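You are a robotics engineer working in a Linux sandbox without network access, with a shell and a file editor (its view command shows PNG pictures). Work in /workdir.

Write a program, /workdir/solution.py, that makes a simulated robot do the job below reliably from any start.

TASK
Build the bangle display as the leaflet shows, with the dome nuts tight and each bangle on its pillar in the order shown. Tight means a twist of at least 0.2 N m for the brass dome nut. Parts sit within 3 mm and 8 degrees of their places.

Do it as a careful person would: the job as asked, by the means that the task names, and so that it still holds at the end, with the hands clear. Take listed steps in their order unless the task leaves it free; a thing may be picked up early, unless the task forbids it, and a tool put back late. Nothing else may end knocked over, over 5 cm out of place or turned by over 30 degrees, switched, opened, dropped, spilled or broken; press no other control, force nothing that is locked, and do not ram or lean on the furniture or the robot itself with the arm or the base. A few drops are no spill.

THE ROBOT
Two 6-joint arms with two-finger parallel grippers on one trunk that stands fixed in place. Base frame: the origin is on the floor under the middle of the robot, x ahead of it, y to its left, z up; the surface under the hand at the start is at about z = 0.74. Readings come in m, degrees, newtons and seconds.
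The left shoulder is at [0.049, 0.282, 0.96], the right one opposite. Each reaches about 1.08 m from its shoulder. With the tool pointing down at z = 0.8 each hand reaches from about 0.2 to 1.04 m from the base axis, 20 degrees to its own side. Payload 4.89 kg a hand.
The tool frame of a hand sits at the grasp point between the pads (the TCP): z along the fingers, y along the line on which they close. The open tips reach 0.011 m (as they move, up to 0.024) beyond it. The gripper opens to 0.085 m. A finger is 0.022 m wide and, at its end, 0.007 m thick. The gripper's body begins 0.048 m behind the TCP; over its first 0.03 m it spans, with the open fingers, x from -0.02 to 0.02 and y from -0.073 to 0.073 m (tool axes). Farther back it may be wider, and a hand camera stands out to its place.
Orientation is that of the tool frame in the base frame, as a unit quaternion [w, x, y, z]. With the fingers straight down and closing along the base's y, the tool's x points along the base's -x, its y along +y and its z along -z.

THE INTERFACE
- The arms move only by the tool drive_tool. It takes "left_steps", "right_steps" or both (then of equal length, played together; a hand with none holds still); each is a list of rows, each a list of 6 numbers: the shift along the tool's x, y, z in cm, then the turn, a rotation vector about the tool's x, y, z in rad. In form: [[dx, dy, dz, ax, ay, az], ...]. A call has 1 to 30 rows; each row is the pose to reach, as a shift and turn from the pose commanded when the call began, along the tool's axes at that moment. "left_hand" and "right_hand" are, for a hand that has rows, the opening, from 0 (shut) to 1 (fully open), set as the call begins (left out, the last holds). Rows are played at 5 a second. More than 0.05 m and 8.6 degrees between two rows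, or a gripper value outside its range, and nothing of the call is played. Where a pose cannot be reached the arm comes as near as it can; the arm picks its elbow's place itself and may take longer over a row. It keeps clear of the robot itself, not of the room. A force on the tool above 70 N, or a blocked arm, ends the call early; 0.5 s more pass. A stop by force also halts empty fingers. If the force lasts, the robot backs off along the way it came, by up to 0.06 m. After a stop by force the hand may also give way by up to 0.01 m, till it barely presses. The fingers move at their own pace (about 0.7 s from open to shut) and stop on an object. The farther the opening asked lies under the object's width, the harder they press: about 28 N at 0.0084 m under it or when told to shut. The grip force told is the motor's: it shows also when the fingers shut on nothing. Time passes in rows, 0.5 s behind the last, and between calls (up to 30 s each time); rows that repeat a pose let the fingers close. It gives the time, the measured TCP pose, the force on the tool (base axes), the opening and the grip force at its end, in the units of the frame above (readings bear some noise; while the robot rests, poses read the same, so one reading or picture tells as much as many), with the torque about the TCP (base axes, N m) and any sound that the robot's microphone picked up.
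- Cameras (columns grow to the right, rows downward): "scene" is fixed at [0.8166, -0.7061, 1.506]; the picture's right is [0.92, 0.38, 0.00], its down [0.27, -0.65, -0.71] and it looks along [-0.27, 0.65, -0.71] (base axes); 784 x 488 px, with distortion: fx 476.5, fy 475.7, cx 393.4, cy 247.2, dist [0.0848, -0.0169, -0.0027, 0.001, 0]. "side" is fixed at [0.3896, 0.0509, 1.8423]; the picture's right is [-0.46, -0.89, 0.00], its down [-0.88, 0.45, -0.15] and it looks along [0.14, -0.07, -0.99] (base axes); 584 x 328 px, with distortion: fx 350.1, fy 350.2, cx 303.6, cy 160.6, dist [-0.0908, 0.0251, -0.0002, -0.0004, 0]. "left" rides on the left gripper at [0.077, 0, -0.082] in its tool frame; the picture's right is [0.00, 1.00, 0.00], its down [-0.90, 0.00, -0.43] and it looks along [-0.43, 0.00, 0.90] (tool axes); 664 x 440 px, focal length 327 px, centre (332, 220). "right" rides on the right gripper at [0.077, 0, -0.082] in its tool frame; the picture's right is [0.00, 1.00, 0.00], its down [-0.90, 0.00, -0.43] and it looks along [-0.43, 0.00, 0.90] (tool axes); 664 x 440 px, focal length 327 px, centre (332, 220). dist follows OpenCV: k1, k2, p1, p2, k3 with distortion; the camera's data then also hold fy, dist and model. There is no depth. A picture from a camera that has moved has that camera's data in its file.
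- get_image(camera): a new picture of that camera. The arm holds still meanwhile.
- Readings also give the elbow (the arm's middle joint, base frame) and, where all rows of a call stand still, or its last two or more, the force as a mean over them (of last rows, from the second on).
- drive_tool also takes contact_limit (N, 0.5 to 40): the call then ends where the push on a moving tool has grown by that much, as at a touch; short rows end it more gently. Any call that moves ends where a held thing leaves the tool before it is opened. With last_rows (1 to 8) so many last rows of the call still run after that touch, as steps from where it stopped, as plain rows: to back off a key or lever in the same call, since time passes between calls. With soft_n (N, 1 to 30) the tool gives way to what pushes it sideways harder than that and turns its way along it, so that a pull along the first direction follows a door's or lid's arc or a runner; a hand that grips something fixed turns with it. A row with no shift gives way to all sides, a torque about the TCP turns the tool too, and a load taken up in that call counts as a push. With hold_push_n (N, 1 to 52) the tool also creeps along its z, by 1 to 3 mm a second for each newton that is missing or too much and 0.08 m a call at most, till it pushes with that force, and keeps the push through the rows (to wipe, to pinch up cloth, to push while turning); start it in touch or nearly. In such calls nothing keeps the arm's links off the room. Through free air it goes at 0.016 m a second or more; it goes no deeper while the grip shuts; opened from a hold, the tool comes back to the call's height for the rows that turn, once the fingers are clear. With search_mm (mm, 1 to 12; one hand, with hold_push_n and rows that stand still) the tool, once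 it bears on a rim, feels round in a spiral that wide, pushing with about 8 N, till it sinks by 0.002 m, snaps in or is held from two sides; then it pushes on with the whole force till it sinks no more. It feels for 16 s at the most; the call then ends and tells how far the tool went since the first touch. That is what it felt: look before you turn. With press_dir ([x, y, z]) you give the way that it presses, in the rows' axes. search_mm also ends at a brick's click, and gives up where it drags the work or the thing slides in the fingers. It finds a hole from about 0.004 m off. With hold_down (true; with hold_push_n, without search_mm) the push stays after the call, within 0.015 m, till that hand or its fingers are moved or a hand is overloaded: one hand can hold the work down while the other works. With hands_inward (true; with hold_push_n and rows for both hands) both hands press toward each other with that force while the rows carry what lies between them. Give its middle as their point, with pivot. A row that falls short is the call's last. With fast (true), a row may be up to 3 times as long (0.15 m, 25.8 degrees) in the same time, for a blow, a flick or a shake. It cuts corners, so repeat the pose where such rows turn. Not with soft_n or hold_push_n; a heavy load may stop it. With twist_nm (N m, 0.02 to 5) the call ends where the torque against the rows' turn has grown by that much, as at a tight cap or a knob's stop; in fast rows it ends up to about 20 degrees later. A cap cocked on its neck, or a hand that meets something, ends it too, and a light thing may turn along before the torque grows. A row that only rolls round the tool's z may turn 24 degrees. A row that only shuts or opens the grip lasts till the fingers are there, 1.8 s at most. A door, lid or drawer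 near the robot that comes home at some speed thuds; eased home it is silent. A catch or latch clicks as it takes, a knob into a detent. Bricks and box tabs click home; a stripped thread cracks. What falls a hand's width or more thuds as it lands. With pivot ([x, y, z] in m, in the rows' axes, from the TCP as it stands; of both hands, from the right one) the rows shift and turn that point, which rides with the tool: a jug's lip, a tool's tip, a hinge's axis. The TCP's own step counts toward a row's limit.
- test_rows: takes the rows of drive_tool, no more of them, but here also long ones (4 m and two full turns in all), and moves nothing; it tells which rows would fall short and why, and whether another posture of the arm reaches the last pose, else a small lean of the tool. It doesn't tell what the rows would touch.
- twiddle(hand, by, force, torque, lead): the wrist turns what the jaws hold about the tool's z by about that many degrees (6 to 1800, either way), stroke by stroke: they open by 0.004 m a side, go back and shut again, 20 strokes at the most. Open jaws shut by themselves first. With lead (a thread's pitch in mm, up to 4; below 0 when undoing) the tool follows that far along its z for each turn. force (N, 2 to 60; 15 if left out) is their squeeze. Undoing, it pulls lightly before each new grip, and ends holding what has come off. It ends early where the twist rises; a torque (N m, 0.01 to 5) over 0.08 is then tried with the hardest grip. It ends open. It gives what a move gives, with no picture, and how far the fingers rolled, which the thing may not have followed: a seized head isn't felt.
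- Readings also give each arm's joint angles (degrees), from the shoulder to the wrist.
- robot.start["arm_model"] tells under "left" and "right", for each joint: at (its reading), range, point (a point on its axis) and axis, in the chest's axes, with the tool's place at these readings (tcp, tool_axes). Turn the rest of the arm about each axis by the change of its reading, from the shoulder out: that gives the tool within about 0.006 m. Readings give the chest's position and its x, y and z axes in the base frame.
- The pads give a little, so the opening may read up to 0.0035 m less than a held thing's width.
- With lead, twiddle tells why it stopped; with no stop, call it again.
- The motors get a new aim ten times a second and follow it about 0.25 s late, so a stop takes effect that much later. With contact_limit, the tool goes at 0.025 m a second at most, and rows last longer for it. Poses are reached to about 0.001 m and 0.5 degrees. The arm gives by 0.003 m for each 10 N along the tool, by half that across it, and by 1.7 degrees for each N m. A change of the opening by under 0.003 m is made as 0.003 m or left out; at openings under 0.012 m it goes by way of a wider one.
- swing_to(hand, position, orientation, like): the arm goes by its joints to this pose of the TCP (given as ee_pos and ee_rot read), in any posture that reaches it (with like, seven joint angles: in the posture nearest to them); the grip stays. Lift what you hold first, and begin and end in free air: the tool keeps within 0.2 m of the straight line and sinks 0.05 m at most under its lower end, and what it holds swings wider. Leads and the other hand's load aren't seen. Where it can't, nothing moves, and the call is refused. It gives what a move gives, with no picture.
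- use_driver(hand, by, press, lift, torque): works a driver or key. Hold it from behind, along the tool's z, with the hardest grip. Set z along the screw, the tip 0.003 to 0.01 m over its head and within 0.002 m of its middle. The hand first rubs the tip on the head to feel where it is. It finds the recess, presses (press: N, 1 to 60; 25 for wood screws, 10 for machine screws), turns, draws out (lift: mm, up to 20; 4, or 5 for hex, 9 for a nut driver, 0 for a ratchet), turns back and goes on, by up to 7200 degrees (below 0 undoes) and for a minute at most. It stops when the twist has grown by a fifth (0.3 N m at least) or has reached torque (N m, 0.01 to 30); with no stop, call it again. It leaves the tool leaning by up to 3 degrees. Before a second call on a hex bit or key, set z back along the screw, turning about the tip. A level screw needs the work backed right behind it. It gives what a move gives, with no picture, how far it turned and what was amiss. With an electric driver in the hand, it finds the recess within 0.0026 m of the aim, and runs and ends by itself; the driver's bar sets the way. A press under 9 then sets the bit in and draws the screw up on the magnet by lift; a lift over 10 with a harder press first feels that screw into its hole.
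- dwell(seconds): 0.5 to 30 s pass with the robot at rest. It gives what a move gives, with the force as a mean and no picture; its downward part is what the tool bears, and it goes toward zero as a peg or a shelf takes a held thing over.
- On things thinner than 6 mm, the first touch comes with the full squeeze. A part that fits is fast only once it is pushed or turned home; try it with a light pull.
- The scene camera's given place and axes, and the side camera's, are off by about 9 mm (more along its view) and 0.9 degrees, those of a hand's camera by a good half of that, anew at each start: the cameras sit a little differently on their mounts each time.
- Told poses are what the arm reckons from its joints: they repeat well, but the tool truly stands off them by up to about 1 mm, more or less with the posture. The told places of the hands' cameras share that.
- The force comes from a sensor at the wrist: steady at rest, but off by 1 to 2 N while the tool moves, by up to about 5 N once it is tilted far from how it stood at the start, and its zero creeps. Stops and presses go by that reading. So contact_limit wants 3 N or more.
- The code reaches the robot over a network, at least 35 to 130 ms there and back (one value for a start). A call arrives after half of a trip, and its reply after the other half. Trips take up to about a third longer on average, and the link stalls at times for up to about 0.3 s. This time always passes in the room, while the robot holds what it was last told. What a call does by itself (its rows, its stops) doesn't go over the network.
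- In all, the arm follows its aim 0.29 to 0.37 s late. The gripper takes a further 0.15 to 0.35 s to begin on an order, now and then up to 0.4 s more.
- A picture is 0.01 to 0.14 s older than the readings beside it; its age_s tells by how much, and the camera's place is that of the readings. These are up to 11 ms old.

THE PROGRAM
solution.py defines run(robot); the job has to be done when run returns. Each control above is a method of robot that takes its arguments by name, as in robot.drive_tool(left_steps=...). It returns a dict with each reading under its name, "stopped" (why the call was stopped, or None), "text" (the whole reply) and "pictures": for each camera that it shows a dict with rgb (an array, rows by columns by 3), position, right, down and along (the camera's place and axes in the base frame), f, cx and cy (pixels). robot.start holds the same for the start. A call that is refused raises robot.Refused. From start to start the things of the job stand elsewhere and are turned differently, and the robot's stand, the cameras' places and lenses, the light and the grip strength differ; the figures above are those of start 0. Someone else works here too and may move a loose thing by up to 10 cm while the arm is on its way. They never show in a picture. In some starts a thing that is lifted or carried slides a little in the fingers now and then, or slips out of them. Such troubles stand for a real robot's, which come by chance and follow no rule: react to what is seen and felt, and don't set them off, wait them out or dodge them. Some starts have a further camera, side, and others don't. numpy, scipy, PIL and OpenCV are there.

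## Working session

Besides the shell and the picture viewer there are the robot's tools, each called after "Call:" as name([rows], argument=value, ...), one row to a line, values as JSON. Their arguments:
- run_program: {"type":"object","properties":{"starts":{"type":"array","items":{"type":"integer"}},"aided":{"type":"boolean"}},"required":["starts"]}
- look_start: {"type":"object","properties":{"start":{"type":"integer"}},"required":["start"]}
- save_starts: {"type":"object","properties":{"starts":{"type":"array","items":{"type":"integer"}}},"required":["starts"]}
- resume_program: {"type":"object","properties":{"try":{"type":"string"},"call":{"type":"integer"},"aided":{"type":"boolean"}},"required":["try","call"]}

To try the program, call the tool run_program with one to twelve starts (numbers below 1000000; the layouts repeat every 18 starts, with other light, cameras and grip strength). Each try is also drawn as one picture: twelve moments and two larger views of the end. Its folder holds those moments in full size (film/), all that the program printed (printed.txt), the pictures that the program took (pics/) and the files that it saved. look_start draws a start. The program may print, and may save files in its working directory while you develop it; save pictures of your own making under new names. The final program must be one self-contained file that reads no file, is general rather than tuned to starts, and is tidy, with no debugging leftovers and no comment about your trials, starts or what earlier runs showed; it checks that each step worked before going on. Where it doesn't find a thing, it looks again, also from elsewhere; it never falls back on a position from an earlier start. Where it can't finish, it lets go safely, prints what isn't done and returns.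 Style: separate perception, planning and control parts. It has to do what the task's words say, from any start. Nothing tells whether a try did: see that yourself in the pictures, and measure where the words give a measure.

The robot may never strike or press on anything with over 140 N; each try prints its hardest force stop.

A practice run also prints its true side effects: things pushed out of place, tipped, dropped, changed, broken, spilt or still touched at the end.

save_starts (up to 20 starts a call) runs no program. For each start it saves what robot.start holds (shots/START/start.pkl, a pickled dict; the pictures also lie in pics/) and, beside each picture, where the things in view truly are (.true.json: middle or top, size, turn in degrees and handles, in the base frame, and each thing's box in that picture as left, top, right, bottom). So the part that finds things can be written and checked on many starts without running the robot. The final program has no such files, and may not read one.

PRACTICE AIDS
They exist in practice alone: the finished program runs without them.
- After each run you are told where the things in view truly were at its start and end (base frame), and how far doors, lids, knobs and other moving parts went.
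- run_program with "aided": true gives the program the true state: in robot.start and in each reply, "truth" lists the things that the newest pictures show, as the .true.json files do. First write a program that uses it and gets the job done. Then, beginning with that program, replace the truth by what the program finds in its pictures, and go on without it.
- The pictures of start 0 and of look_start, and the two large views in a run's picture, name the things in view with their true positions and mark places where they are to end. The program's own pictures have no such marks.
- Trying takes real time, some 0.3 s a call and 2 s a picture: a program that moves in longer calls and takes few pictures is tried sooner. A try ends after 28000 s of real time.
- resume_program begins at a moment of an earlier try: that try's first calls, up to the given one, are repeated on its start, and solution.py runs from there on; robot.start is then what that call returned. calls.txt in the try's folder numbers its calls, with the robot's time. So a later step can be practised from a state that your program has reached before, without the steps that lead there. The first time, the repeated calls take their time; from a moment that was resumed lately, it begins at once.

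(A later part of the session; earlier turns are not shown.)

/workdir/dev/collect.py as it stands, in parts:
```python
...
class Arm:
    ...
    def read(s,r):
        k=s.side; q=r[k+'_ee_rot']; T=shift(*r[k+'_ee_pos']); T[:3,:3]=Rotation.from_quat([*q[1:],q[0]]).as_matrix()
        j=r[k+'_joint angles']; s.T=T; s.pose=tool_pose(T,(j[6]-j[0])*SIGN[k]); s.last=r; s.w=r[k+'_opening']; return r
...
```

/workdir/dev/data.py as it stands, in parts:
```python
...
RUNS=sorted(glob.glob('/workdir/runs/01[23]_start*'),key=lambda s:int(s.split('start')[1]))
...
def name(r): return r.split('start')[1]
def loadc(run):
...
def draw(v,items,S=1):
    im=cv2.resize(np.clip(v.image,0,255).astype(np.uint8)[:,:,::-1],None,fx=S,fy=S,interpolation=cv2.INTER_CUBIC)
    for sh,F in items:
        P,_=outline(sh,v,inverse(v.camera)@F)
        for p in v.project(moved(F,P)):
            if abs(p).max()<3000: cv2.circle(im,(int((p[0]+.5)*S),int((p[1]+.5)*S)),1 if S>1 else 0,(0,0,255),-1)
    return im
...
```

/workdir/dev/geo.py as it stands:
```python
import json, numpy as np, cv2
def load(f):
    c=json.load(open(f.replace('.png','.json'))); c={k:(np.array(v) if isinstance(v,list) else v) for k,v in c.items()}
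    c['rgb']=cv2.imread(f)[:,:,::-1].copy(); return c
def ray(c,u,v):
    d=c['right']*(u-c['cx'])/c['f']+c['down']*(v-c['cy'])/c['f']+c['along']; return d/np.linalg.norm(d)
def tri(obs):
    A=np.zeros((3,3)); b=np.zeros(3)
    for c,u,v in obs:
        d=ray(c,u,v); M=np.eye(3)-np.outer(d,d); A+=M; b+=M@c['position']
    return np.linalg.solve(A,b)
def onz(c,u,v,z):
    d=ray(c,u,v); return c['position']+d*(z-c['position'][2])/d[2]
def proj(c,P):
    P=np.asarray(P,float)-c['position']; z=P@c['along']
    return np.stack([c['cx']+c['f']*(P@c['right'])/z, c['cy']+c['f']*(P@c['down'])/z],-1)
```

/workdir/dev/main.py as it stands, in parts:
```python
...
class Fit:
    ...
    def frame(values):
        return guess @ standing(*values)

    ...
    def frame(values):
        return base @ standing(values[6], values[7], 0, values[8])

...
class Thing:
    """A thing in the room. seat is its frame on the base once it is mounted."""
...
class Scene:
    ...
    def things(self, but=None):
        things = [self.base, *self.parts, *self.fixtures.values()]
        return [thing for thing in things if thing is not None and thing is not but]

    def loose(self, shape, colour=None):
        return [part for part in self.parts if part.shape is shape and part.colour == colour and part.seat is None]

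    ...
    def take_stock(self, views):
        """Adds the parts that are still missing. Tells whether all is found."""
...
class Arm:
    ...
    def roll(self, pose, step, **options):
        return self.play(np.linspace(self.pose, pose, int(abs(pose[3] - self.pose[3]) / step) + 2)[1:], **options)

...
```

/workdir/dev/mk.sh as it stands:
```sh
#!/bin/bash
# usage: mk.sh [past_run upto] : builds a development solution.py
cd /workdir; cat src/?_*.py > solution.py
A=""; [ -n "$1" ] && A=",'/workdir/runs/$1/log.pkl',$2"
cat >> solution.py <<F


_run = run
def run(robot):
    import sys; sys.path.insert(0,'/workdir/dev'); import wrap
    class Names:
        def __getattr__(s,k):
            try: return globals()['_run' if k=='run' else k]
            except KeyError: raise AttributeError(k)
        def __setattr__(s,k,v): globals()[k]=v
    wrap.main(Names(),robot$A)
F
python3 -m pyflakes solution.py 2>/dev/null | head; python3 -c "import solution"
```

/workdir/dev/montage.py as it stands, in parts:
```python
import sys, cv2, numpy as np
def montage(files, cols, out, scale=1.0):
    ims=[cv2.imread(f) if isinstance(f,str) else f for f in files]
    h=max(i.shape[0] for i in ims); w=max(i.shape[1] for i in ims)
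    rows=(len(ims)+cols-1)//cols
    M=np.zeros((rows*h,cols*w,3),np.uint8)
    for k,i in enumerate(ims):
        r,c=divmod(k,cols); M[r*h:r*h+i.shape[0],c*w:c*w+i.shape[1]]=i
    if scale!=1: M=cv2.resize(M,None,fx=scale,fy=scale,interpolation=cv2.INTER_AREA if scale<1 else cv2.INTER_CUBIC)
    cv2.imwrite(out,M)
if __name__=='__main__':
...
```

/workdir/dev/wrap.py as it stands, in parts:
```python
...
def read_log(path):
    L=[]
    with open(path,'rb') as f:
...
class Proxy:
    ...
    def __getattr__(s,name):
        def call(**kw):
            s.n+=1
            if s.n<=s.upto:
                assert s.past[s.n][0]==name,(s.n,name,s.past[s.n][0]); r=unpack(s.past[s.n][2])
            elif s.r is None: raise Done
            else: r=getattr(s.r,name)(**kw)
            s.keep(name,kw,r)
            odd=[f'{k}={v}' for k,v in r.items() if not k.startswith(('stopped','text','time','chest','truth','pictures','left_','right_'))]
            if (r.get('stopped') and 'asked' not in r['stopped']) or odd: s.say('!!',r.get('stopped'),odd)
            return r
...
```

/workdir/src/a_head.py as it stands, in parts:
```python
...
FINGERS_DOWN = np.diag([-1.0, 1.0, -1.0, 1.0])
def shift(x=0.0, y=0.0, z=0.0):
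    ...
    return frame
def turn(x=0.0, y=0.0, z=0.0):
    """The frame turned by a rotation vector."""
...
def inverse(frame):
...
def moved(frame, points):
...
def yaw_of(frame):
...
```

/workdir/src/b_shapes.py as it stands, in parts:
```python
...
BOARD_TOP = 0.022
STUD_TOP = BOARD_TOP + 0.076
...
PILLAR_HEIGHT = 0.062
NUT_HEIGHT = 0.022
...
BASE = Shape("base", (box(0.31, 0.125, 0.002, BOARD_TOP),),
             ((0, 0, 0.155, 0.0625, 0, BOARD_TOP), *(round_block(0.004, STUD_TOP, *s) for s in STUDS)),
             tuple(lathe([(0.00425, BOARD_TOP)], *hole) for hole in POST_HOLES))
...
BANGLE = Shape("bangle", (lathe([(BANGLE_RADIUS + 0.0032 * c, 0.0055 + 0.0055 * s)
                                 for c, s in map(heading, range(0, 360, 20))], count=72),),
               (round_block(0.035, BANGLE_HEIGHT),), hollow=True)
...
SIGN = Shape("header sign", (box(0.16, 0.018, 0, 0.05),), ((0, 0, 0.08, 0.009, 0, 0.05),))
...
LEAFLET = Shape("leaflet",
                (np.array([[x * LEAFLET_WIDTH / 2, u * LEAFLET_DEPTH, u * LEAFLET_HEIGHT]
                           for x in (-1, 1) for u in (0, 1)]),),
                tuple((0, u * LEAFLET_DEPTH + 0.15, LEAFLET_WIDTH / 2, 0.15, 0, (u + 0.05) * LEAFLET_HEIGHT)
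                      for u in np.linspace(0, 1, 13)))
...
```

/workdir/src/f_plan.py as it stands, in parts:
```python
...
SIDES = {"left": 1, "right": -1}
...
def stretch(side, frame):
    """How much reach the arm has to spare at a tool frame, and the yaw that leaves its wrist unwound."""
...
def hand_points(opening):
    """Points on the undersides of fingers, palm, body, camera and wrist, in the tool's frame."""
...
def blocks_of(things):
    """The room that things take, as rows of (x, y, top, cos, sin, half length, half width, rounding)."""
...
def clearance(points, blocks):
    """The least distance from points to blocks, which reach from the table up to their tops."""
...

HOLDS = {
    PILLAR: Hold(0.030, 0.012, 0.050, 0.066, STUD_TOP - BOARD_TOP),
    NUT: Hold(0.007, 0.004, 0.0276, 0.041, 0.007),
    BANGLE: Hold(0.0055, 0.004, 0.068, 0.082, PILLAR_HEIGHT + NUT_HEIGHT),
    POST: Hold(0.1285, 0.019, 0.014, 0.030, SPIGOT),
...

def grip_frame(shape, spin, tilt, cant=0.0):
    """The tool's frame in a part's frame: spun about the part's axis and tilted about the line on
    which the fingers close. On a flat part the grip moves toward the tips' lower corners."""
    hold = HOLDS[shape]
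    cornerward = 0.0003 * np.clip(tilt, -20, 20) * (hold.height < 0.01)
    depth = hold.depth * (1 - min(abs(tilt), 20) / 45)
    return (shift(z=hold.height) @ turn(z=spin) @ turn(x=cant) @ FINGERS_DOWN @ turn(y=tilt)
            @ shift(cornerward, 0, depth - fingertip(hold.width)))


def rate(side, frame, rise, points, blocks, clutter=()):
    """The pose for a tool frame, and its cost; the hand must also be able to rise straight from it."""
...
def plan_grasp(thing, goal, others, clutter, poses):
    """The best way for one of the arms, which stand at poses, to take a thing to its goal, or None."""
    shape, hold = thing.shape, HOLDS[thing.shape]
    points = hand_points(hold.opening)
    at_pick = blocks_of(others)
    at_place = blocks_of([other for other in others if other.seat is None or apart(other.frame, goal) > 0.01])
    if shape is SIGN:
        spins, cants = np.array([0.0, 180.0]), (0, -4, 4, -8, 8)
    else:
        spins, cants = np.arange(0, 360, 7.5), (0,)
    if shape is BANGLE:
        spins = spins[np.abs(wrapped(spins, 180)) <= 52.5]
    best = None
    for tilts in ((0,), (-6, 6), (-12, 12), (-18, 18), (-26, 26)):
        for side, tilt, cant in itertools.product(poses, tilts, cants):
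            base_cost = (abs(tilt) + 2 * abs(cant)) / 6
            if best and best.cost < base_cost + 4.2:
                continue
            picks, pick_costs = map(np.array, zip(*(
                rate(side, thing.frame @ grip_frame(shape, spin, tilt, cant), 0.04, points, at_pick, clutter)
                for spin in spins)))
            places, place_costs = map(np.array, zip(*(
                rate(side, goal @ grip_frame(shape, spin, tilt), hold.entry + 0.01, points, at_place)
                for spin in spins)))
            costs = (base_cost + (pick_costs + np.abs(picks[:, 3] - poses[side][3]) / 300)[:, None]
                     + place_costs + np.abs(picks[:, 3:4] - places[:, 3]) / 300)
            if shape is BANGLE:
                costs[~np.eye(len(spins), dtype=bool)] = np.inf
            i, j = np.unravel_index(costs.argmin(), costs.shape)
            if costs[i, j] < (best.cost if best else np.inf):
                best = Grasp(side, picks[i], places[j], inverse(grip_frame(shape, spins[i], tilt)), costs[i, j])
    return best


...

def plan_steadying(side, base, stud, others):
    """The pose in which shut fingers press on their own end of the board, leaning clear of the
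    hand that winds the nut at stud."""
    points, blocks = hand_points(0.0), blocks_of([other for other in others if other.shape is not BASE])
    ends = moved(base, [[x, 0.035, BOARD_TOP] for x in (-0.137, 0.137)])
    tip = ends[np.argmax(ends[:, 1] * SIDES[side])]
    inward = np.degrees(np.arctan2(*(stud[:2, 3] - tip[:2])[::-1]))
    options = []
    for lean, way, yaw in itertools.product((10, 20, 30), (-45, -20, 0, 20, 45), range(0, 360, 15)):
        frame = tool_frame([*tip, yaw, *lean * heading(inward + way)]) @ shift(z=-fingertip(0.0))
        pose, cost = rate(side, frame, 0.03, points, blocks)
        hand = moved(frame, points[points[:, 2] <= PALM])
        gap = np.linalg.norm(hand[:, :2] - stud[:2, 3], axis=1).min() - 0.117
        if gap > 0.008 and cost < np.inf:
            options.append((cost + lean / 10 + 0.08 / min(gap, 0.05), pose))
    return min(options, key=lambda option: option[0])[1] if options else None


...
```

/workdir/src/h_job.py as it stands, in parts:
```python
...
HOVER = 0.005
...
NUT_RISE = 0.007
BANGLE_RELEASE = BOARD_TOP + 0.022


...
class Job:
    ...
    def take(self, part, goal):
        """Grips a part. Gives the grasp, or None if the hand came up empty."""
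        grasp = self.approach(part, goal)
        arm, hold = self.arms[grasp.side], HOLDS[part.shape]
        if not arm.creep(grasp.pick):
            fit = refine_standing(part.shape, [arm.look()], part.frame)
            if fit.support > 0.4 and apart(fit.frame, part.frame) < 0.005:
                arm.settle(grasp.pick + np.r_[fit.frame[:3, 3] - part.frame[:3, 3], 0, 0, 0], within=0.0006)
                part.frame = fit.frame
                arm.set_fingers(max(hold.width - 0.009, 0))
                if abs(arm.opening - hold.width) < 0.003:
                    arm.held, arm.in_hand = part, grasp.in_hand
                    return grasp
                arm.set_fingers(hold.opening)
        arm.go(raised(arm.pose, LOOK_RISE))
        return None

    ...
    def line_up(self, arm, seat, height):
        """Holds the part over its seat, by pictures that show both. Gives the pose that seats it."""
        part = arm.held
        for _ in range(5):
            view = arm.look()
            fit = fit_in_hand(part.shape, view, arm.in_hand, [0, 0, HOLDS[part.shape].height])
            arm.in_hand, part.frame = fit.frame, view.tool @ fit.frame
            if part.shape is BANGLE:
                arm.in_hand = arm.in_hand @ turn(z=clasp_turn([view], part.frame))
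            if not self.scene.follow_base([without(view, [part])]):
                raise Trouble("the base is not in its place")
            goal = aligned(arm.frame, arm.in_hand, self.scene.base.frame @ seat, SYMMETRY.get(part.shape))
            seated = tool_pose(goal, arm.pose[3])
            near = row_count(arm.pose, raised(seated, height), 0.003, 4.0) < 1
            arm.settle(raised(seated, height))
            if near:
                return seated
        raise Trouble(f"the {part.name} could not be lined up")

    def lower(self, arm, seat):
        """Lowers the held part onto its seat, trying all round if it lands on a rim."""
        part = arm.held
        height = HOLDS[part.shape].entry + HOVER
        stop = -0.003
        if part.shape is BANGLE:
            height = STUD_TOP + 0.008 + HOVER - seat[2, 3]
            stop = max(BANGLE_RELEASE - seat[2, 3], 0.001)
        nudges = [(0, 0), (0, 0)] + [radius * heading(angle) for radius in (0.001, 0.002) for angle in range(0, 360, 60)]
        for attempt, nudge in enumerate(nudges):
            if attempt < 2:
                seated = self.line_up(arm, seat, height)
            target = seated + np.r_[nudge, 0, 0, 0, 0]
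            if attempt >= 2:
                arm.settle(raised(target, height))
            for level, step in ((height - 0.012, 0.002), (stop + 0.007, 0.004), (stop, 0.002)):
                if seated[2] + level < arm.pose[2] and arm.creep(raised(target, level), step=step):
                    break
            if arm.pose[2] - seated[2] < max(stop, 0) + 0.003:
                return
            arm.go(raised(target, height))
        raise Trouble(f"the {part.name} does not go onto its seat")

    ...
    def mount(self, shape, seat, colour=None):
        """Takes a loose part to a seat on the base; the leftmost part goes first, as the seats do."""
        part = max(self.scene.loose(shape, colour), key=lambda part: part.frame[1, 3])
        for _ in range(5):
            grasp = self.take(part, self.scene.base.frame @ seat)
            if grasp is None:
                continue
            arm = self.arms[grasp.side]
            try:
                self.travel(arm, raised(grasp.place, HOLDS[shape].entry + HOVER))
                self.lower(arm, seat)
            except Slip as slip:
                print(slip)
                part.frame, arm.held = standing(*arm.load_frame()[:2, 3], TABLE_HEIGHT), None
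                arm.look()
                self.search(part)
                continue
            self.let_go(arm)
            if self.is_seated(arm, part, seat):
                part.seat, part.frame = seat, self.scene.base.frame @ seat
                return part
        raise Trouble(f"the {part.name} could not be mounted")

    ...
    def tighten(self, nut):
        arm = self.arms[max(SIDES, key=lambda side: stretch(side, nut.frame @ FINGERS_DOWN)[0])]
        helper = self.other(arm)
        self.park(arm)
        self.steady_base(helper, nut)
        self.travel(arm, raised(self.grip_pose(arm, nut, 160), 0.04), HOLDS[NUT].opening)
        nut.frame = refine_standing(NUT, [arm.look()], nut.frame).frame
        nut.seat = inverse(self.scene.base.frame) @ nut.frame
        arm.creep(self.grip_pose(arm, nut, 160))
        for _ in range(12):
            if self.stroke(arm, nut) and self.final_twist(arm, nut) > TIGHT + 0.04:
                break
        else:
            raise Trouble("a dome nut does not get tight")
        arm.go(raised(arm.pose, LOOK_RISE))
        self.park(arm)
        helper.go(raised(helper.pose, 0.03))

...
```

```bash
cd /workdir && python3 - <<'E'
p='src/f_plan.py'; s=open(p).read()
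s=s.replace("0.082, PILLAR_HEIGHT + NUT_HEIGHT),","0.082, PILLAR_HEIGHT + NUT_HEIGHT - BANGLE_RELEASE),")
s=s.replace('''HOLDS = {
''','''BANGLE_RELEASE = 0.025          # over the board; any lower, the palm would meet the dome nut
HOLDS = {
''')
s=s.replace('''def grip_frame(''','''def release_frame(shape, seat):
    """Where on the base the hand lets go of a part."""
    return shift(z=BOARD_TOP + BANGLE_RELEASE - seat[2, 3]) @ seat if shape is BANGLE else seat


def grip_frame(''',1)
open(p,'w').write(s)
p='src/h_job.py'; s=open(p).read()
s=s.replace("BANGLE_RELEASE = BOARD_TOP + 0.022\n","")
s=s.replace('''        stop = -0.003
        if part.shape is BANGLE:
            height = STUD_TOP + 0.008 + HOVER - seat[2, 3]
            stop = max(BANGLE_RELEASE - seat[2, 3], 0.001)
''','')
s=s.replace("((height - 0.012, 0.002), (stop + 0.007, 0.004), (stop, 0.002))","((height - 0.012, 0.002), (0.004, 0.004), (-0.003, 0.002))")
s=s.replace("< max(stop, 0) + 0.003:","< 0.003:")
s=s.replace('''        for _ in range(5):
            grasp = self.take(part, self.scene.base.frame @ seat)''','''        release = release_frame(shape, seat)
        for _ in range(5):
            grasp = self.take(part, self.scene.base.frame @ release)''')
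s=s.replace("self.lower(arm, seat)","self.lower(arm, release)")
s=s.replace('''        arm = self.arms[max(SIDES, key=lambda side: stretch(side, nut.frame @ FINGERS_DOWN)[0])]
''','''        arm = self.arms[winding_side(self.scene.base.frame, nut.frame)]
''')
open(p,'w').write(s)
p='src/f_plan.py'; s=open(p).read()
s=s.replace('''def plan_steadying(''','''def winding_side(base, stud):
    """The arm that winds a nut: the one at whose end of the base it is, else the one with more reach."""
    if abs(stud[1, 3] - base[1, 3]) > 0.03:
        return "left" if stud[1, 3] > base[1, 3] else "right"
    return max(SIDES, key=lambda side: stretch(side, stud @ FINGERS_DOWN)[0])


def plan_steadying(''')
open(p,'w').write(s)
E
cat > dev/t.py <<'E'
from data import *
ims=[]
for run in RUNS:
    if name(run) not in('25','35','26'): continue
    V,T,B=loadc(run)
    S=Scene(); S.base=Thing(BASE,B); ok=S.take_stock(V); p=S.loose(SIGN)[0]
    print(name(run),p.frame[:3,3],yaw_of(p.frame),S.fixtures[LEAFLET].frame[:2,3],yaw_of(S.fixtures[LEAFLET].frame))
    pts=hand_points(.034)
    for spin in (0,180):
        H=moved(p.frame@grip_frame(SIGN,spin,0),pts)
        print(spin,[(t.name,round(clearance(H,blocks_of([t]))*1000)) for t in S.things(p) if clearance(H,blocks_of([t]))<0.02],[ (s,np.round(stretch(s,p.frame@grip_frame(SIGN,spin,0)),2)) for s in SIDES])
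    ims.append(draw(V[5],[(t.shape,t.frame) for t in S.things() if t.shape.solids]))
cv2.imwrite('v/a.png',np.hstack(ims))
E
python3 dev/t.py
```

```text
25 [0.725 0.176 0.74 ] -85.8214007200685 [0.875 0.087] -96.00000000000001
0 [('base', 13), ('pillar', 14)] [('left', array([ 0.22, -9.24])), ('right', array([ 0.03, 33.26]))]
180 [('base', 13), ('pillar', 14), ('post', 12)] [('left', array([ 0.22, -9.24])), ('right', array([ 0.03, 33.26]))]
26 [0.953 0.127 0.74 ] -100.41269409350713 [ 1.024 -0.   ] -86.0
0 [] [('left', array([-0.02, -9.99])), ('right', array([-0.12, 24.12]))]
180 [] [('left', array([-0.02, -9.99])), ('right', array([-0.12, 24.12]))]
35 [0.756 0.108 0.74 ] -89.60227012215499 [0.914 0.083] -88.0
0 [('base', 20)] [('left', array([  0.16, -14.06])), ('right', array([ 0.05, 28.34]))]
180 [('base', 20)] [('left', array([  0.16, -14.06])), ('right', array([ 0.05, 28.34]))]
```

View /workdir/v/a.png

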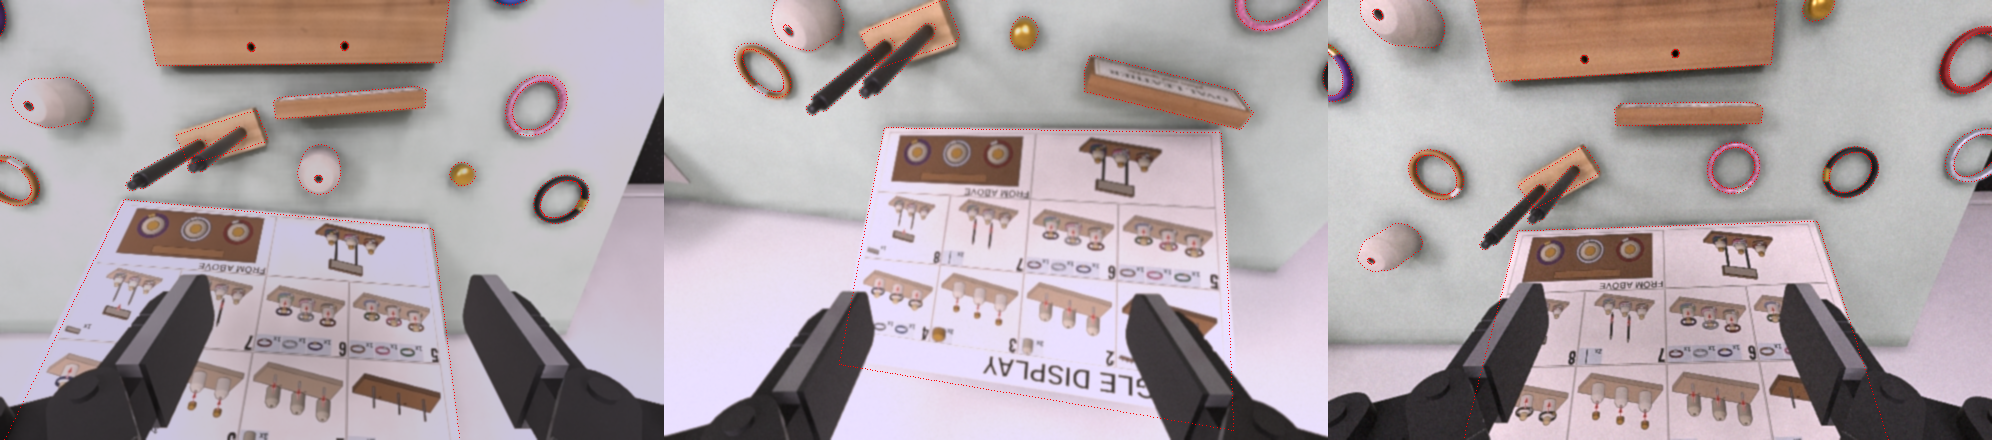

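```bash
cd /workdir && python3 - <<'E'
p='src/f_plan.py'; s=open(p).read()
s=s.replace('''def grip_frame(shape, spin, tilt, cant=0.0):
    """The tool's frame in a part's frame: spun about the part's axis and tilted about the line on
    which the fingers close. On a flat part the grip moves toward the tips' lower corners."""''','''def grip_frame(shape, spin, tilt, along=0.0, cant=0.0):
    """The tool's frame in a part's frame: spun about the part's axis and tilted about the line on
    which the fingers close. On a flat part the grip moves toward the tips' lower corners. The sign
    may also be taken along its length, and by a canted hand, which rocks it as the fingers close."""''')
s=s.replace("(shift(z=hold.height) @ turn(z=spin)","(shift(along, 0, hold.height) @ turn(z=spin)")
s=s.replace('''        spins, cants = np.array([0.0, 180.0]), (0, -4, 4, -8, 8)
    else:
        spins, cants = np.arange(0, 360, 7.5), (0,)
''','''        spins, alongs, cants = np.array([0.0, 180.0]), (0, -0.02, 0.02, -0.04, 0.04), (0, -4, 4, -8, 8)
    else:
        spins, alongs, cants = np.arange(0, 360, 7.5), (0,), (0,)
''')
s=s.replace('''        for side, tilt, cant in itertools.product(poses, tilts, cants):
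            base_cost = (abs(tilt) + 2 * abs(cant)) / 6
''','''        for side, tilt, along, cant in itertools.product(poses, tilts, alongs, cants):
            base_cost = abs(tilt) / 6 + abs(along) / 0.015 + abs(cant) / 3
''')
s=s.replace("thing.frame @ grip_frame(shape, spin, tilt, cant), 0.04, points, at_pick, clutter)\n                for spin in spins)))","thing.frame @ grip_frame(shape, spin, tilt, along, cant), 0.04, points, at_pick, clutter)\n                for spin in spins)))")
s=s.replace('''                rate(side, goal @ grip_frame(shape, spin, tilt), hold.entry + 0.01, points, at_place)
                for spin in spins)))''','''                rate(side, goal @ turn(z=spin) @ grip_frame(shape, 0, tilt, along), hold.entry + 0.01, points, at_place)
                for spin in spins)))''')
s=s.replace("(shift(along, 0, hold.height) @ turn(z=spin) @ turn(x=cant)","(turn(z=spin) @ shift(along, 0, hold.height) @ turn(x=cant)")
s=s.replace("goal @ turn(z=spin) @ grip_frame(shape, 0, tilt, along)","goal @ grip_frame(shape, spin, tilt, along)")
s=s.replace("inverse(grip_frame(shape, spins[i], tilt))","inverse(grip_frame(shape, spins[i], tilt, along))")
open(p,'w').write(s)
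E
dev/mk.sh
```

```text
(no output)
```

Call:
run_program(starts=[0,3,7], aided=true)

```text
start 0: the program ran to its end; ended at 1122 s after 602 calls; force stops 0; side effects: stand black is still touched; picture: runs/014_start0/film.png
truly, at the start (base frame, m): oak display base middle [0.62, 0.019, 0.789], turned -93.0 degrees; cream velvet pillar middle [0.485, -0.192, 0.771], turned -142.0 degrees; cream velvet pillar middle [0.592, -0.232, 0.771], turned -173.0 degrees; cream velvet pillar middle [0.826, -0.171, 0.771], turned -76.0 degrees; black display bangle middle [0.718, 0.373, 0.745], turned -136.0 degrees; tan display bangle middle [0.71, -0.265, 0.745], turned -170.0 degrees; red display bangle middle [0.426, 0.157, 0.745], turned -115.0 degrees; brown studded display bangle middle [0.529, -0.335, 0.745], turned -123.0 degrees; pink glitter display bangle middle [0.755, 0.26, 0.745], turned -108.0 degrees; silver glitter display bangle middle [0.578, 0.382, 0.745], turned 6.0 degrees; blue display bangle middle [0.576, 0.261, 0.745], turned -149.0 degrees; green display bangle middle [0.444, 0.397, 0.745], turned 158.0 degrees; purple display bangle middle [0.636, -0.37, 0.745], turned -75.0 degrees; black sign post middle [0.752, -0.109, 0.827], turned -108.0 degrees; black sign post middle [0.735, -0.16, 0.827], turned -108.0 degrees; header sign middle [0.777, 0.073, 0.765], turned 131.0 degrees
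truly, at the end (base frame, m): oak display base middle [0.617, 0.021, 0.789], turned -93.0 degrees; cream velvet pillar middle [0.601, 0.021, 0.793], turned -145.0 degrees; cream velvet pillar middle [0.595, -0.079, 0.793], turned -175.0 degrees; cream velvet pillar middle [0.607, 0.12, 0.793], turned -79.0 degrees; black display bangle middle [0.608, 0.12, 0.856], turned 151.0 degrees; tan display bangle middle [0.71, -0.265, 0.745], turned -170.0 degrees; red display bangle middle [0.426, 0.157, 0.745], turned -115.0 degrees; brown studded display bangle middle [0.529, -0.335, 0.745], turned -123.0 degrees; pink glitter display bangle middle [0.755, 0.26, 0.745], turned -108.0 degrees; silver glitter display bangle middle [0.578, 0.382, 0.745], turned 6.0 degrees; blue display bangle middle [0.576, 0.261, 0.745], turned -149.0 degrees; green display bangle middle [0.444, 0.397, 0.745], turned 158.0 degrees; purple display bangle middle [0.636, -0.37, 0.745], turned -75.0 degrees; black sign post middle [0.752, -0.109, 0.827], turned -108.0 degrees; black sign post middle [0.735, -0.16, 0.827], turned -108.0 degrees; header sign middle [0.777, 0.073, 0.765], turned 131.0 degrees
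Not done: the base is not in its place
calls 602 t 1121.9 cpu 24

start 3: the program ran to its end; ended at 591 s after 330 calls; force stops 0; side effects: none; picture: runs/014_start3/film.png
truly, at the start (base frame, m): oak display base middle [0.712, -0.08, 0.789], turned -90.0 degrees; cream velvet pillar middle [0.542, -0.2, 0.771], turned -87.0 degrees; cream velvet pillar middle [0.696, -0.324, 0.771], turned -103.0 degrees; cream velvet pillar middle [0.828, -0.31, 0.771], turned 92.0 degrees; black display bangle middle [0.904, 0.232, 0.745], turned 21.0 degrees; tan display bangle middle [0.895, -0.436, 0.745], turned 35.0 degrees; red display bangle middle [0.554, 0.042, 0.745], turned 40.0 degrees; brown studded display bangle middle [0.574, -0.283, 0.745], turned 169.0 degrees; pink glitter display bangle middle [0.758, 0.148, 0.745], turned 138.0 degrees; silver glitter display bangle middle [0.681, 0.259, 0.745], turned -69.0 degrees; blue display bangle middle [0.602, 0.14, 0.745], turned -3.0 degrees; green display bangle middle [0.573, 0.27, 0.745], turned 121.0 degrees; purple display bangle middle [0.611, -0.423, 0.745], turned 122.0 degrees; black sign post middle [0.875, -0.18, 0.827], turned -78.0 degrees; black sign post middle [0.887, -0.233, 0.827], turned -78.0 degrees; header sign middle [0.86, 0.044, 0.765], turned 107.0 degrees
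truly, at the end (base frame, m): oak display base middle [0.71, -0.08, 0.789], turned -89.0 degrees; cream velvet pillar middle [0.693, 0.02, 0.793], turned -87.0 degrees; cream velvet pillar middle [0.696, -0.18, 0.793], turned -103.0 degrees; cream velvet pillar middle [0.695, -0.08, 0.793], turned 93.0 degrees; black display bangle middle [0.904, 0.232, 0.745], turned 21.0 degrees; tan display bangle middle [0.895, -0.436, 0.745], turned 35.0 degrees; red display bangle middle [0.554, 0.042, 0.745], turned 40.0 degrees; brown studded display bangle middle [0.574, -0.283, 0.745], turned 169.0 degrees; pink glitter display bangle middle [0.758, 0.148, 0.745], turned 138.0 degrees; silver glitter display bangle middle [0.681, 0.259, 0.745], turned -69.0 degrees; blue display bangle middle [0.602, 0.14, 0.745], turned -3.0 degrees; green display bangle middle [0.573, 0.27, 0.745], turned 121.0 degrees; purple display bangle middle [0.611, -0.423, 0.745], turned 122.0 degrees; black sign post middle [0.875, -0.18, 0.827], turned -78.0 degrees; black sign post middle [0.887, -0.233, 0.827], turned -78.0 degrees; header sign middle [0.86, 0.044, 0.765], turned 107.0 degrees
Not done: the right arm fell short
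calls 330 t 590.7 cpu 19

start 7: the program ran to its end; ended at 1013 s after 556 calls; force stops 0; side effects: stand black is still touched; picture: runs/014_start7/film.png
truly, at the start (base frame, m): oak display base middle [0.624, 0.12, 0.789], turned -89.0 degrees; cream velvet pillar middle [0.492, 0.016, 0.771], turned -180.0 degrees; cream velvet pillar middle [0.726, -0.156, 0.771], turned -97.0 degrees; cream velvet pillar middle [0.804, 0.142, 0.771], turned -177.0 degrees; black display bangle middle [0.852, 0.464, 0.745], turned 79.0 degrees; tan display bangle middle [0.826, -0.268, 0.745], turned 141.0 degrees; red display bangle middle [0.486, 0.291, 0.745], turned -82.0 degrees; brown studded display bangle middle [0.478, -0.216, 0.745], turned -175.0 degrees; pink glitter display bangle middle [0.733, 0.399, 0.745], turned -9.0 degrees; silver glitter display bangle middle [0.582, 0.479, 0.745], turned 55.0 degrees; blue display bangle middle [0.596, 0.344, 0.745], turned -117.0 degrees; green display bangle middle [0.468, 0.405, 0.745], turned 15.0 degrees; purple display bangle middle [0.629, -0.23, 0.745], turned -55.0 degrees; black sign post middle [0.76, 0.049, 0.827], turned -74.0 degrees; black sign post middle [0.775, -0.003, 0.827], turned -74.0 degrees; header sign middle [0.726, 0.175, 0.765], turned -86.0 degrees
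truly, at the end (base frame, m): oak display base middle [0.625, 0.123, 0.789], turned -91.0 degrees; cream velvet pillar middle [0.608, 0.123, 0.793], turned 179.0 degrees; cream velvet pillar middle [0.607, 0.024, 0.793], turned -99.0 degrees; cream velvet pillar middle [0.61, 0.222, 0.793], turned -178.0 degrees; black display bangle middle [0.608, 0.222, 0.857], turned 156.0 degrees; tan display bangle middle [0.826, -0.268, 0.745], turned 141.0 degrees; red display bangle middle [0.486, 0.291, 0.745], turned -82.0 degrees; brown studded display bangle middle [0.478, -0.216, 0.745], turned -175.0 degrees; pink glitter display bangle middle [0.733, 0.399, 0.745], turned -9.0 degrees; silver glitter display bangle middle [0.582, 0.479, 0.745], turned 55.0 degrees; blue display bangle middle [0.596, 0.344, 0.745], turned -117.0 degrees; green display bangle middle [0.468, 0.405, 0.745], turned 15.0 degrees; purple display bangle middle [0.629, -0.23, 0.745], turned -55.0 degrees; black sign post middle [0.76, 0.049, 0.827], turned -74.0 degrees; black sign post middle [0.775, -0.003, 0.827], turned -74.0 degrees; header sign middle [0.726, 0.175, 0.765], turned -86.0 degrees
Not done: the base is not in its place
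calls 556 t 1013.0 cpu 20
```

```bash
cd /workdir && head -135 runs/014_start0/trace.txt | cut -c1-150
```

```text
   1    3.9 !! None ["right joints allow a turn about the tool's z of=[210.0, -130.0]"]
   2    6.7 !! None ["left joints allow a turn about the tool's z of=[190.0, -150.0]"]
   3    6.7 !! None ['taken=']
   3    6.7 cand base [([620.0, 18.0], 0.88)]
   3    6.7   fit base sup 0.82/259 d [-0.67  0.77 -0.   -0.45] [620.8  18.6 740.  -93.4]
   3    6.7   fit base sup 0.79/263 d [ 0.81 -0.84 -0.   -0.44] [620.9  18.8 740.   86.6]
   4   10.5 !! None ["left joints allow a turn about the tool's z of=[170.0, -170.0]"]
   5   10.5 !! None ['taken=']
   6   13.1 !! None ["left joints allow a turn about the tool's z of=[170.0, -170.0]"]
   7   13.1 !! None ['taken=']
   8   16.2 !! None ["left joints allow a turn about the tool's z of=[190.0, -150.0]"]
   9   16.2 !! None ['taken=']
  10   20.8 !! None ["left joints allow a turn about the tool's z of=[290.0, -60.0]"]
  11   20.8 !! None ['taken=']
  12   25.2 !! None ["left joints allow a turn about the tool's z of=[200.0, -150.0]"]
  13   25.2 !! None ['taken=']
  14   29.7 !! None ["left joints allow a turn about the tool's z of=[100.0, -240.0]"]
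  15   29.7 !! None ['taken=']
  16   33.3 !! None ["left joints allow a turn about the tool's z of=[40.0, -300.0]"]
  17   33.3 !! None ['taken=']
  18   39.2 !! None ["left joints allow a turn about the tool's z of=[180.0, -160.0]"]
  19   39.2 !! None ['taken=']
  20   46.0 !! None ["left joints allow a turn about the tool's z of=[180.0, -160.0]"]
  21   47.9 !! None ["left joints allow a turn about the tool's z of=[180.0, -160.0]"]
  21   47.9   creep False [-0.8  0.3  0.2] z 800.4 F [0.  0.  0.1]
  22   47.9 !! None ['taken=']
  23   50.7 !! stopped in row 10 (left hand): the force on the tool changed by as much as was asked; the commanded pose now lies on the row's line, as
  23   50.7   creep True [-0.6  0.  12.4] z 786.6 F [-0.1 -0.4  0.2]
  24   51.8   rest F [ 0.  -0.2  0. ] Tz 0.01
  25   54.2 !! None ["left joints allow a turn about the tool's z of=[180.0, -160.0]"]
  25   54.2 cal 0.93 [ 2.34 -1.24 -9.99 -0.39  0.25  0.09 -0.56 -0.39 -0.02] datum -0.3
  25   54.2 cal 0.89 [ 2.08  1.2  -9.45  0.    0.3   0.06 -0.03 -0.01  0.08] datum -0.3
  26   59.2 !! None ["left joints allow a turn about the tool's z of=[130.0, -210.0]"]
  27   62.9 !! None ["right joints allow a turn about the tool's z of=[160.0, -180.0]"]
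  28   62.9 !! None ['taken=']
  29   66.1 !! None ["right joints allow a turn about the tool's z of=[170.0, -180.0]"]
  30   66.1 !! None ['taken=']
  31   69.2 !! None ["right joints allow a turn about the tool's z of=[150.0, -190.0]"]
  32   69.2 !! None ['taken=']
  33   73.8 !! None ["right joints allow a turn about the tool's z of=[50.0, -290.0]"]
  34   73.8 !! None ['taken=']
  35   78.3 !! None ["right joints allow a turn about the tool's z of=[140.0, -200.0]"]
  36   78.3 !! None ['taken=']
  37   82.7 !! None ["right joints allow a turn about the tool's z of=[240.0, -110.0]"]
  38   82.7 !! None ['taken=']
  39   86.3 !! None ["right joints allow a turn about the tool's z of=[300.0, -50.0]"]
  40   86.3 !! None ['taken=']
  41   92.2 !! None ["right joints allow a turn about the tool's z of=[160.0, -190.0]"]
  42   92.2 !! None ['taken=']
  43   99.0 !! None ["right joints allow a turn about the tool's z of=[160.0, -190.0]"]
  44  100.9 !! None ["right joints allow a turn about the tool's z of=[160.0, -190.0]"]
  44  100.9   creep False [-0.3 -1.   0.2] z 800.4 F [0.  0.1 0.2]
  45  100.9 !! None ['taken=']
  46  103.7 !! stopped in row 10 (right hand): the force on the tool changed by as much as was asked; the commanded pose now lies on the row's line, a
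  46  103.7   creep True [-0.3 -0.4 11.3] z 785.5 F [0.3 0.1 0.4]
  47  104.8   rest F [-1.  -0.6  2.9] Tz 0.0
  48  107.1 !! None ["right joints allow a turn about the tool's z of=[160.0, -190.0]"]
  48  107.1 cal 0.96 [ 0.14 -0.96 -4.65  0.51  0.41 -0.15  0.09 -1.85 -0.03] datum -0.1
  48  107.1 cal 0.96 [ 0.14 -0.97 -4.65  0.51  0.41 -0.15 -0.    0.   -0.  ] datum -0.1
  48  107.1 stock True 18
  48  107.1 === mount pillar None [-100.  -16.   22.    0.]
  48  107.1 plan right [ 826.6 -170.3  779.1   52.5    0.     0. ] [608.6 120.  801.1  49.1   0.    0. ] 6.9 clutter 
  49  121.4 !! None ["right joints allow a turn about the tool's z of=[220.0, -130.0]"]
  50  121.4 !! None ['taken=']
  50  121.4 cand pillar [([825.6, -169.3], 0.65)]
  50  121.4   fit pillar sup 0.80/133 d [-0.19 -0.33  0.    0.  ] [ 825.4 -169.7  740.     0. ]
  50  121.4 plan right [ 825.4 -169.7  779.1  120.     0.     0. ] [608.6 120.  801.1 116.6   0.    0. ] 6.7 clutter 0
  51  126.5 !! None ["right joints allow a turn about the tool's z of=[280.0, -60.0]"]
  52  126.5 !! None ['taken=']
  52  126.5 cand pillar [([822.4, -166.7], 0.58)]
  52  126.5   fit pillar sup 0.82/133 d [ 2.94 -2.43  0.    0.  ] [ 825.4 -169.1  740.     0. ]
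  52  126.5 plan right [ 825.4 -169.1  779.1  120.     0.     0. ] [608.6 120.  801.1 116.6   0.    0. ] 6.5 clutter 19
  53  128.5 !! None ["right joints allow a turn about the tool's z of=[280.0, -60.0]"]
  54  133.8 !! None ["right joints allow a turn about the tool's z of=[280.0, -60.0]"]
  54  133.8   creep False [-0.1 -0.8 -0.3] z 778.8 F [0.  0.  0.2]
  55  133.8 !! None ['taken=']
  55  133.8   fit pillar sup 0.71/247 d [ 0.13  0.3  -0.   -0.  ] [ 825.5 -168.8  740.    -0. ]
  56  135.5 !! None ["right joints allow a turn about the tool's z of=[280.0, -60.0]"]
  57  136.4 !! None ["right joints allow a turn about the tool's z of=[280.0, -60.0]"]
  58  137.3 !! None ["right joints allow a turn about the tool's z of=[280.0, -60.0]"]
  58  137.3   settle [ 0.2  0.2 -0.3 -0.  -0.1  0.1]
  59  138.8 !! None ["right joints allow a turn about the tool's z of=[280.0, -60.0]"]
  59  138.8   fingers 41.0 48.5 F [-0.1 -0.2  0.2]
  60  144.3 !! None ["right joints allow a turn about the tool's z of=[250.0, -90.0]"]
  61  144.3 !! None ['taken=']
  61  144.3   inhand sup 0.86/178 [-0.21 -0.53  3.88 -0.16  0.29 -0.  ]
  61  144.3   fit base sup 0.87/303 d [-0.15  0.03 -0.    0.04] [618.6  19.4 740.  -93.4]
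  62  146.1 !! None ["right joints allow a turn about the tool's z of=[250.0, -90.0]"]
  63  147.0 !! None ["right joints allow a turn about the tool's z of=[250.0, -90.0]"]
  64  147.9 !! None ["right joints allow a turn about the tool's z of=[250.0, -90.0]"]
  65  148.8 !! None ["right joints allow a turn about the tool's z of=[250.0, -90.0]"]
  65  148.8   settle [ 0.3 -0.6 -0.2  0.  -0.  -0.3]
  66  148.8 !! None ['taken=']
  66  148.8   inhand sup 0.88/178 [-0.09 -0.02  0.11 -0.01  0.09  0.  ]
  66  148.8   fit base sup 0.88/297 d [ 0.03 -0.09 -0.    0.  ] [618.5  19.4 740.  -93.4]
  67  150.4 !! None ["right joints allow a turn about the tool's z of=[250.0, -90.0]"]
  68  151.3 !! None ["right joints allow a turn about the tool's z of=[250.0, -90.0]"]
  69  152.2 !! None ["right joints allow a turn about the tool's z of=[250.0, -90.0]"]
  70  153.2 !! None ["right joints allow a turn about the tool's z of=[250.0, -90.0]"]
  70  153.2   settle [-1.   0.3 -0.4  0.   0.5 -0.1]
  71  154.9 !! stopped in row 6 (right hand): the force on the tool changed by as much as was asked; the commanded pose now lies on the row's line, as
  71  154.9   creep True [0.2 0.4 5.6] z 879.7 F [ 0.6  0.4 -1. ]
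  72  156.4 !! None ["right joints allow a turn about the tool's z of=[250.0, -90.0]"]
  73  156.4 !! None ['taken=']
  73  156.4   inhand sup 0.89/178 [-0.04  0.01  0.05 -0.01  0.01 -0.  ]
  73  156.4   fit base sup 0.91/282 d [-0.54 -0.13 -0.   -0.03] [618.4  19.9 740.  -93.4]
  74  158.1 !! None ["right joints allow a turn about the tool's z of=[250.0, -90.0]"]
  75  159.0 !! None ["right joints allow a turn about the tool's z of=[250.0, -90.0]"]
  76  159.9 !! None ["right joints allow a turn about the tool's z of=[250.0, -90.0]"]
  77  160.8 !! None ["right joints allow a turn about the tool's z of=[250.0, -90.0]"]
  77  160.8   settle [-0.3  0.3  0.4 -0.   0.3  0.2]
  78  162.9 !! None ["right joints allow a turn about the tool's z of=[250.0, -90.0]"]
  78  162.9   creep False [-0.1 -0.1 -0.5] z 873.6 F [ 0.2  0.  -0.4]
  79  167.0 !! None ["right joints allow a turn about the tool's z of=[250.0, -90.0]"]
  79  167.0   creep False [ 0.1 -0.2 -0.2] z 808.9 F [ 0.   0.2 -0.4]
  80  168.7 !! stopped in row 4 (right hand): the force on the tool changed by as much as was asked; the commanded pose now lies on the row's line, as
  80  168.7   creep True [ 0.  -0.1  2.7] z 804.8 F [-0.1 -0.1  0.6]
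  81  170.2 !! None ["right joints allow a turn about the tool's z of=[250.0, -90.0]"]
  81  170.2   fingers 66.0 65.5 F [ 0.  -0.2  0.1]
  82  171.9 !! None ["right joints allow a turn about the tool's z of=[250.0, -90.0]"]
  83  171.9 !! None ['taken=']
  83  171.9   fit pillar sup 0.81/132 d [ 1.28 -0.18  1.24 -0.  ] [608.2 119.4 763.2 -93.4]
  83  171.9 seated True
  83  171.9 === mount pillar None [  0. -16.  22.   0.]
  83  171.9 plan left [ 483.4 -192.5  779.1    0.     0.     0. ] [602.5  20.9 801.1  -3.4   0.    0. ] 6.2 clutter 
  84  178.6 !! None ["right joints allow a turn about the tool's z of=[210.0, -130.0]"]
  85  184.9 !! None ["left joints allow a turn about the tool's z of=[220.0, -130.0]"]
  86  184.9 !! None ['taken=']
  86  184.9 cand pillar [([486.4, -191.5], 0.66)]
  86  184.9   fit pillar sup 0.88/128 d [-0.26 -1.01  0.   -0.  ] [ 486.1 -192.5  740.    -0. ]
  86  184.9 plan right [ 486.1 -192.5  779.1   -0.     0.     0. ] [602.5  20.9 801.1  -3.4   0.    0. ] 6.2 clutter 25
  87  191.8 !! None ["left joints allow a turn about the tool's z of=[130.0, -220.0]"]
  88  196.3 !! None ["right joints allow a turn about the tool's z of=[160.0, -180.0]"]
  89  196.3 !! None ['taken=']
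  89  196.3 cand pillar [([483.1, -191.5], 0.66)]
```

```bash
cd /workdir && sed -i "s/'pictures','left_','right_'))\]/'pictures','left_','right_','left j','right j','taken'))]/; s/'asked' not in r\['stopped'\]) or odd/'asked' not in r['stopped']) or odd/" dev/wrap.py
cat > dev/t.py <<'E'
from data import *
import wrap
for run in ('014_start0',):
  L=wrap.read_log(f'runs/{run}/log.pkl')
  def M(r,s):
    T=shift(*r[s+'_ee_pos']); T[:3,:3]=Rotation.from_quat(np.roll(r[s+'_ee_rot'],-1)).as_matrix(); return T
  C={s:M(L[0][2],s) for s in SIDES}
  for n,(nm,kw,r) in enumerate(L[:135]):
    if nm!='drive_tool': continue
    s='left' if 'left_steps' in kw else 'right'; row=np.array(kw[s+'_steps'][-1])
    C[s]=C[s]@shift(*row[:3]/100)@turn(*np.degrees(row[3:]))
    if r['stopped']: C[s]=M(r,s)
    e=M(r,s)@inverse(C[s])
    if n>46: print(n,s[0],len(kw[s+'_steps']),'STOP' if r['stopped'] else '',np.round((M(r,s)[:3,3]-C[s][:3,3])*1000,1),np.round(np.degrees(Rotation.from_matrix(e[:3,:3]).as_rotvec()),2))
E
python3 dev/t.py
```

```text
48 r 8  [-0.7  0.9  0.1] [ 0.   -0.11  0.23]
49 r 15  [-0.2  0.7  0.6] [ 0.1  -0.32 -0.32]
51 r 20  [0.  1.3 0.6] [ 0.16 -0.22  0.19]
53 r 4  [0.3 1.2 0.7] [ 0.22 -0.12  0.19]
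54 r 23  [0.4 0.8 0.4] [-0.2  -0.15  0.19]
56 r 4  [-0.2  0.6  0.4] [-0.24  0.01  0.19]
57 r 1  [0.  0.7 1.1] [ 0.   -0.26  0.18]
58 r 1  [0.2 0.9 0.8] [ 0.06 -0.16  0.18]
59 r 1  [0.2 0.9 0.9] [ 0.06 -0.16  0.18]
60 r 24  [-0.8  0.5 -0.6] [ 0.06 -0.16 -0.15]
62 r 4  [-1.   0.8 -0.4] [-0.27 -0.15 -0.15]
63 r 1  [-0.7  0.2 -0.3] [-0.16  0.13 -0.15]
64 r 1  [-1.   0.8 -0.2] [ 0.25 -0.18 -0.15]
65 r 1  [-0.7  0.2 -0.4] [-0.07 -0.17 -0.15]
67 r 4  [-0.4  0.8 -0.1] [-0.02 -0.08 -0.15]
68 r 1  [0.1 0.4 0.3] [ 0.04  0.02 -0.15]
69 r 1  [0.5 0.2 0.6] [ 0.1   0.11 -0.15]
70 r 1  [-0.5  0.5  0.2] [-0.05 -0.34 -0.15]
71 r 6 STOP [0. 0. 0.] [0. 0. 0.]
72 r 4  [-1.1  0.  -0.1] [0.02 0.25 0.  ]
74 r 4  [-0.7 -0.2 -0.1] [-0.14 -0.19 -0.  ]
75 r 1  [-0.1 -0.7 -0.4] [-0.13  0.07 -0.  ]
76 r 1  [-0.1 -0.2  0.4] [-0.09  0.17 -0.  ]
77 r 1  [-0.4  0.2  0.8] [ 0.13 -0.1  -0.  ]
78 r 7  [-0.4  0.1  0.3] [ 0.17  0.   -0.  ]
79 r 17  [-0.3  0.2  0.1] [-0.16 -0.06 -0.01]
80 r 4 STOP [0. 0. 0.] [-0. -0. -0.]
81 r 1  [0. 0. 0.] [ 0. -0.  0.]
82 r 5  [-0.2 -0.1  0.2] [ 0. -0.  0.]
84 r 27  [ 1.7 -0.2  1.5] [-0.11 -0.34  0.11]
85 l 28  [ 0.2 -0.9  1.3] [ 0.    0.34 -0.11]
87 l 28  [-0.6 -0.7  1.4] [0.   0.23 0.11]
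88 r 19  [ 0.5 -0.6  0.4] [-0.34 -0.11  0.23]
90 r 7  [ 1.1 -0.8  0.7] [ 0.   -0.23  0.34]
91 r 23  [ 1.1 -1.2  0.7] [-0.23 -0.    0.46]
93 r 4  [ 0.5 -0.9  1.1] [-0.23 -0.23  0.  ]
94 r 1  [ 1.5 -1.1  1.3] [-0.23 -0.46  0.11]
95 r 1  [ 1.1 -1.   0.3] [ 0.   -0.    0.23]
96 r 1  [ 0.5 -1.   0.5] [ 0.   -0.23  0.34]
97 r 1  [ 0.5 -1.   0.5] [ 0.   -0.23  0.34]
98 r 17  [0.1 0.3 0.9] [-0.1   0.12  0.09]
100 r 4  [-0.1 -0.4  0.7] [ 0.01 -0.29  0.09]
101 r 1  [0.2 0.2 0.6] [-0.09 -0.34  0.09]
102 r 1  [ 0.1 -0.5  0.2] [-0.19 -0.4   0.09]
103 r 1  [-0.7 -0.2  0.5] [-0.29 -0.45  0.09]
104 r 7  [-0.3 -0.1  0.8] [-0.39 -0.5   0.09]
105 r 17  [ 0.4 -0.2  0.8] [-0.03 -0.34  0.08]
106 r 4 STOP [0. 0. 0.] [-0. -0. -0.]
107 r 1  [-0.1 -0.   0.1] [-0.   -0.11 -0.  ]
108 r 5  [ 0.2 -0.1  0.1] [ 0.01  0.23 -0.  ]
110 r 24  [ 2.2 -0.8  1.8] [-0.11  0.11 -0.  ]
111 l 29  [-0.9 -0.  -0.3] [0.   0.23 0.11]
113 l 29  [-1.1 -0.7  1.4] [ 0.    0.46 -0.  ]
114 r 19  [0.8 0.4 0.5] [-0.34  0.23 -0.  ]
116 r 7  [1.5 0.  0.6] [0.12 0.11 0.  ]
117 r 23  [ 0.5 -0.3  0.4] [-0.11  0.46 -0.  ]
119 r 4  [ 1.  -0.2  0.3] [-0.11  0.23 -0.  ]
120 r 1  [ 1.  -0.2  0.5] [-0.11  0.23 -0.  ]
121 r 15  [ 0.7 -0.5  0.3] [0.01 0.23 0.25]
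123 r 4  [0.1 0.2 0.1] [-0.25  0.37  0.24]
124 r 1  [0.5 0.  0.4] [-0.3   0.16  0.13]
125 r 1  [ 0.9 -0.1  0.6] [0.13 0.17 0.13]
126 r 1  [ 0.4 -0.8  0.6] [-0.13  0.31  0.01]
127 r 6  [0.5 0.  0.1] [-0.17  0.1  -0.1 ]
128 r 17  [0.6 0.2 0.4] [-0.22 -0.1  -0.22]
129 r 4 STOP [0. 0. 0.] [0. 0. 0.]
130 r 1  [0. 0. 0.] [0. 0. 0.]
131 r 5  [-0.1  0.   0.3] [0. 0. 0.]
133 r 22  [0.1 0.2 0.6] [-0.    0.23 -0.11]
134 l 22  [-2.  -0.8  1. ] [-0.06  0.36  0.25]
```

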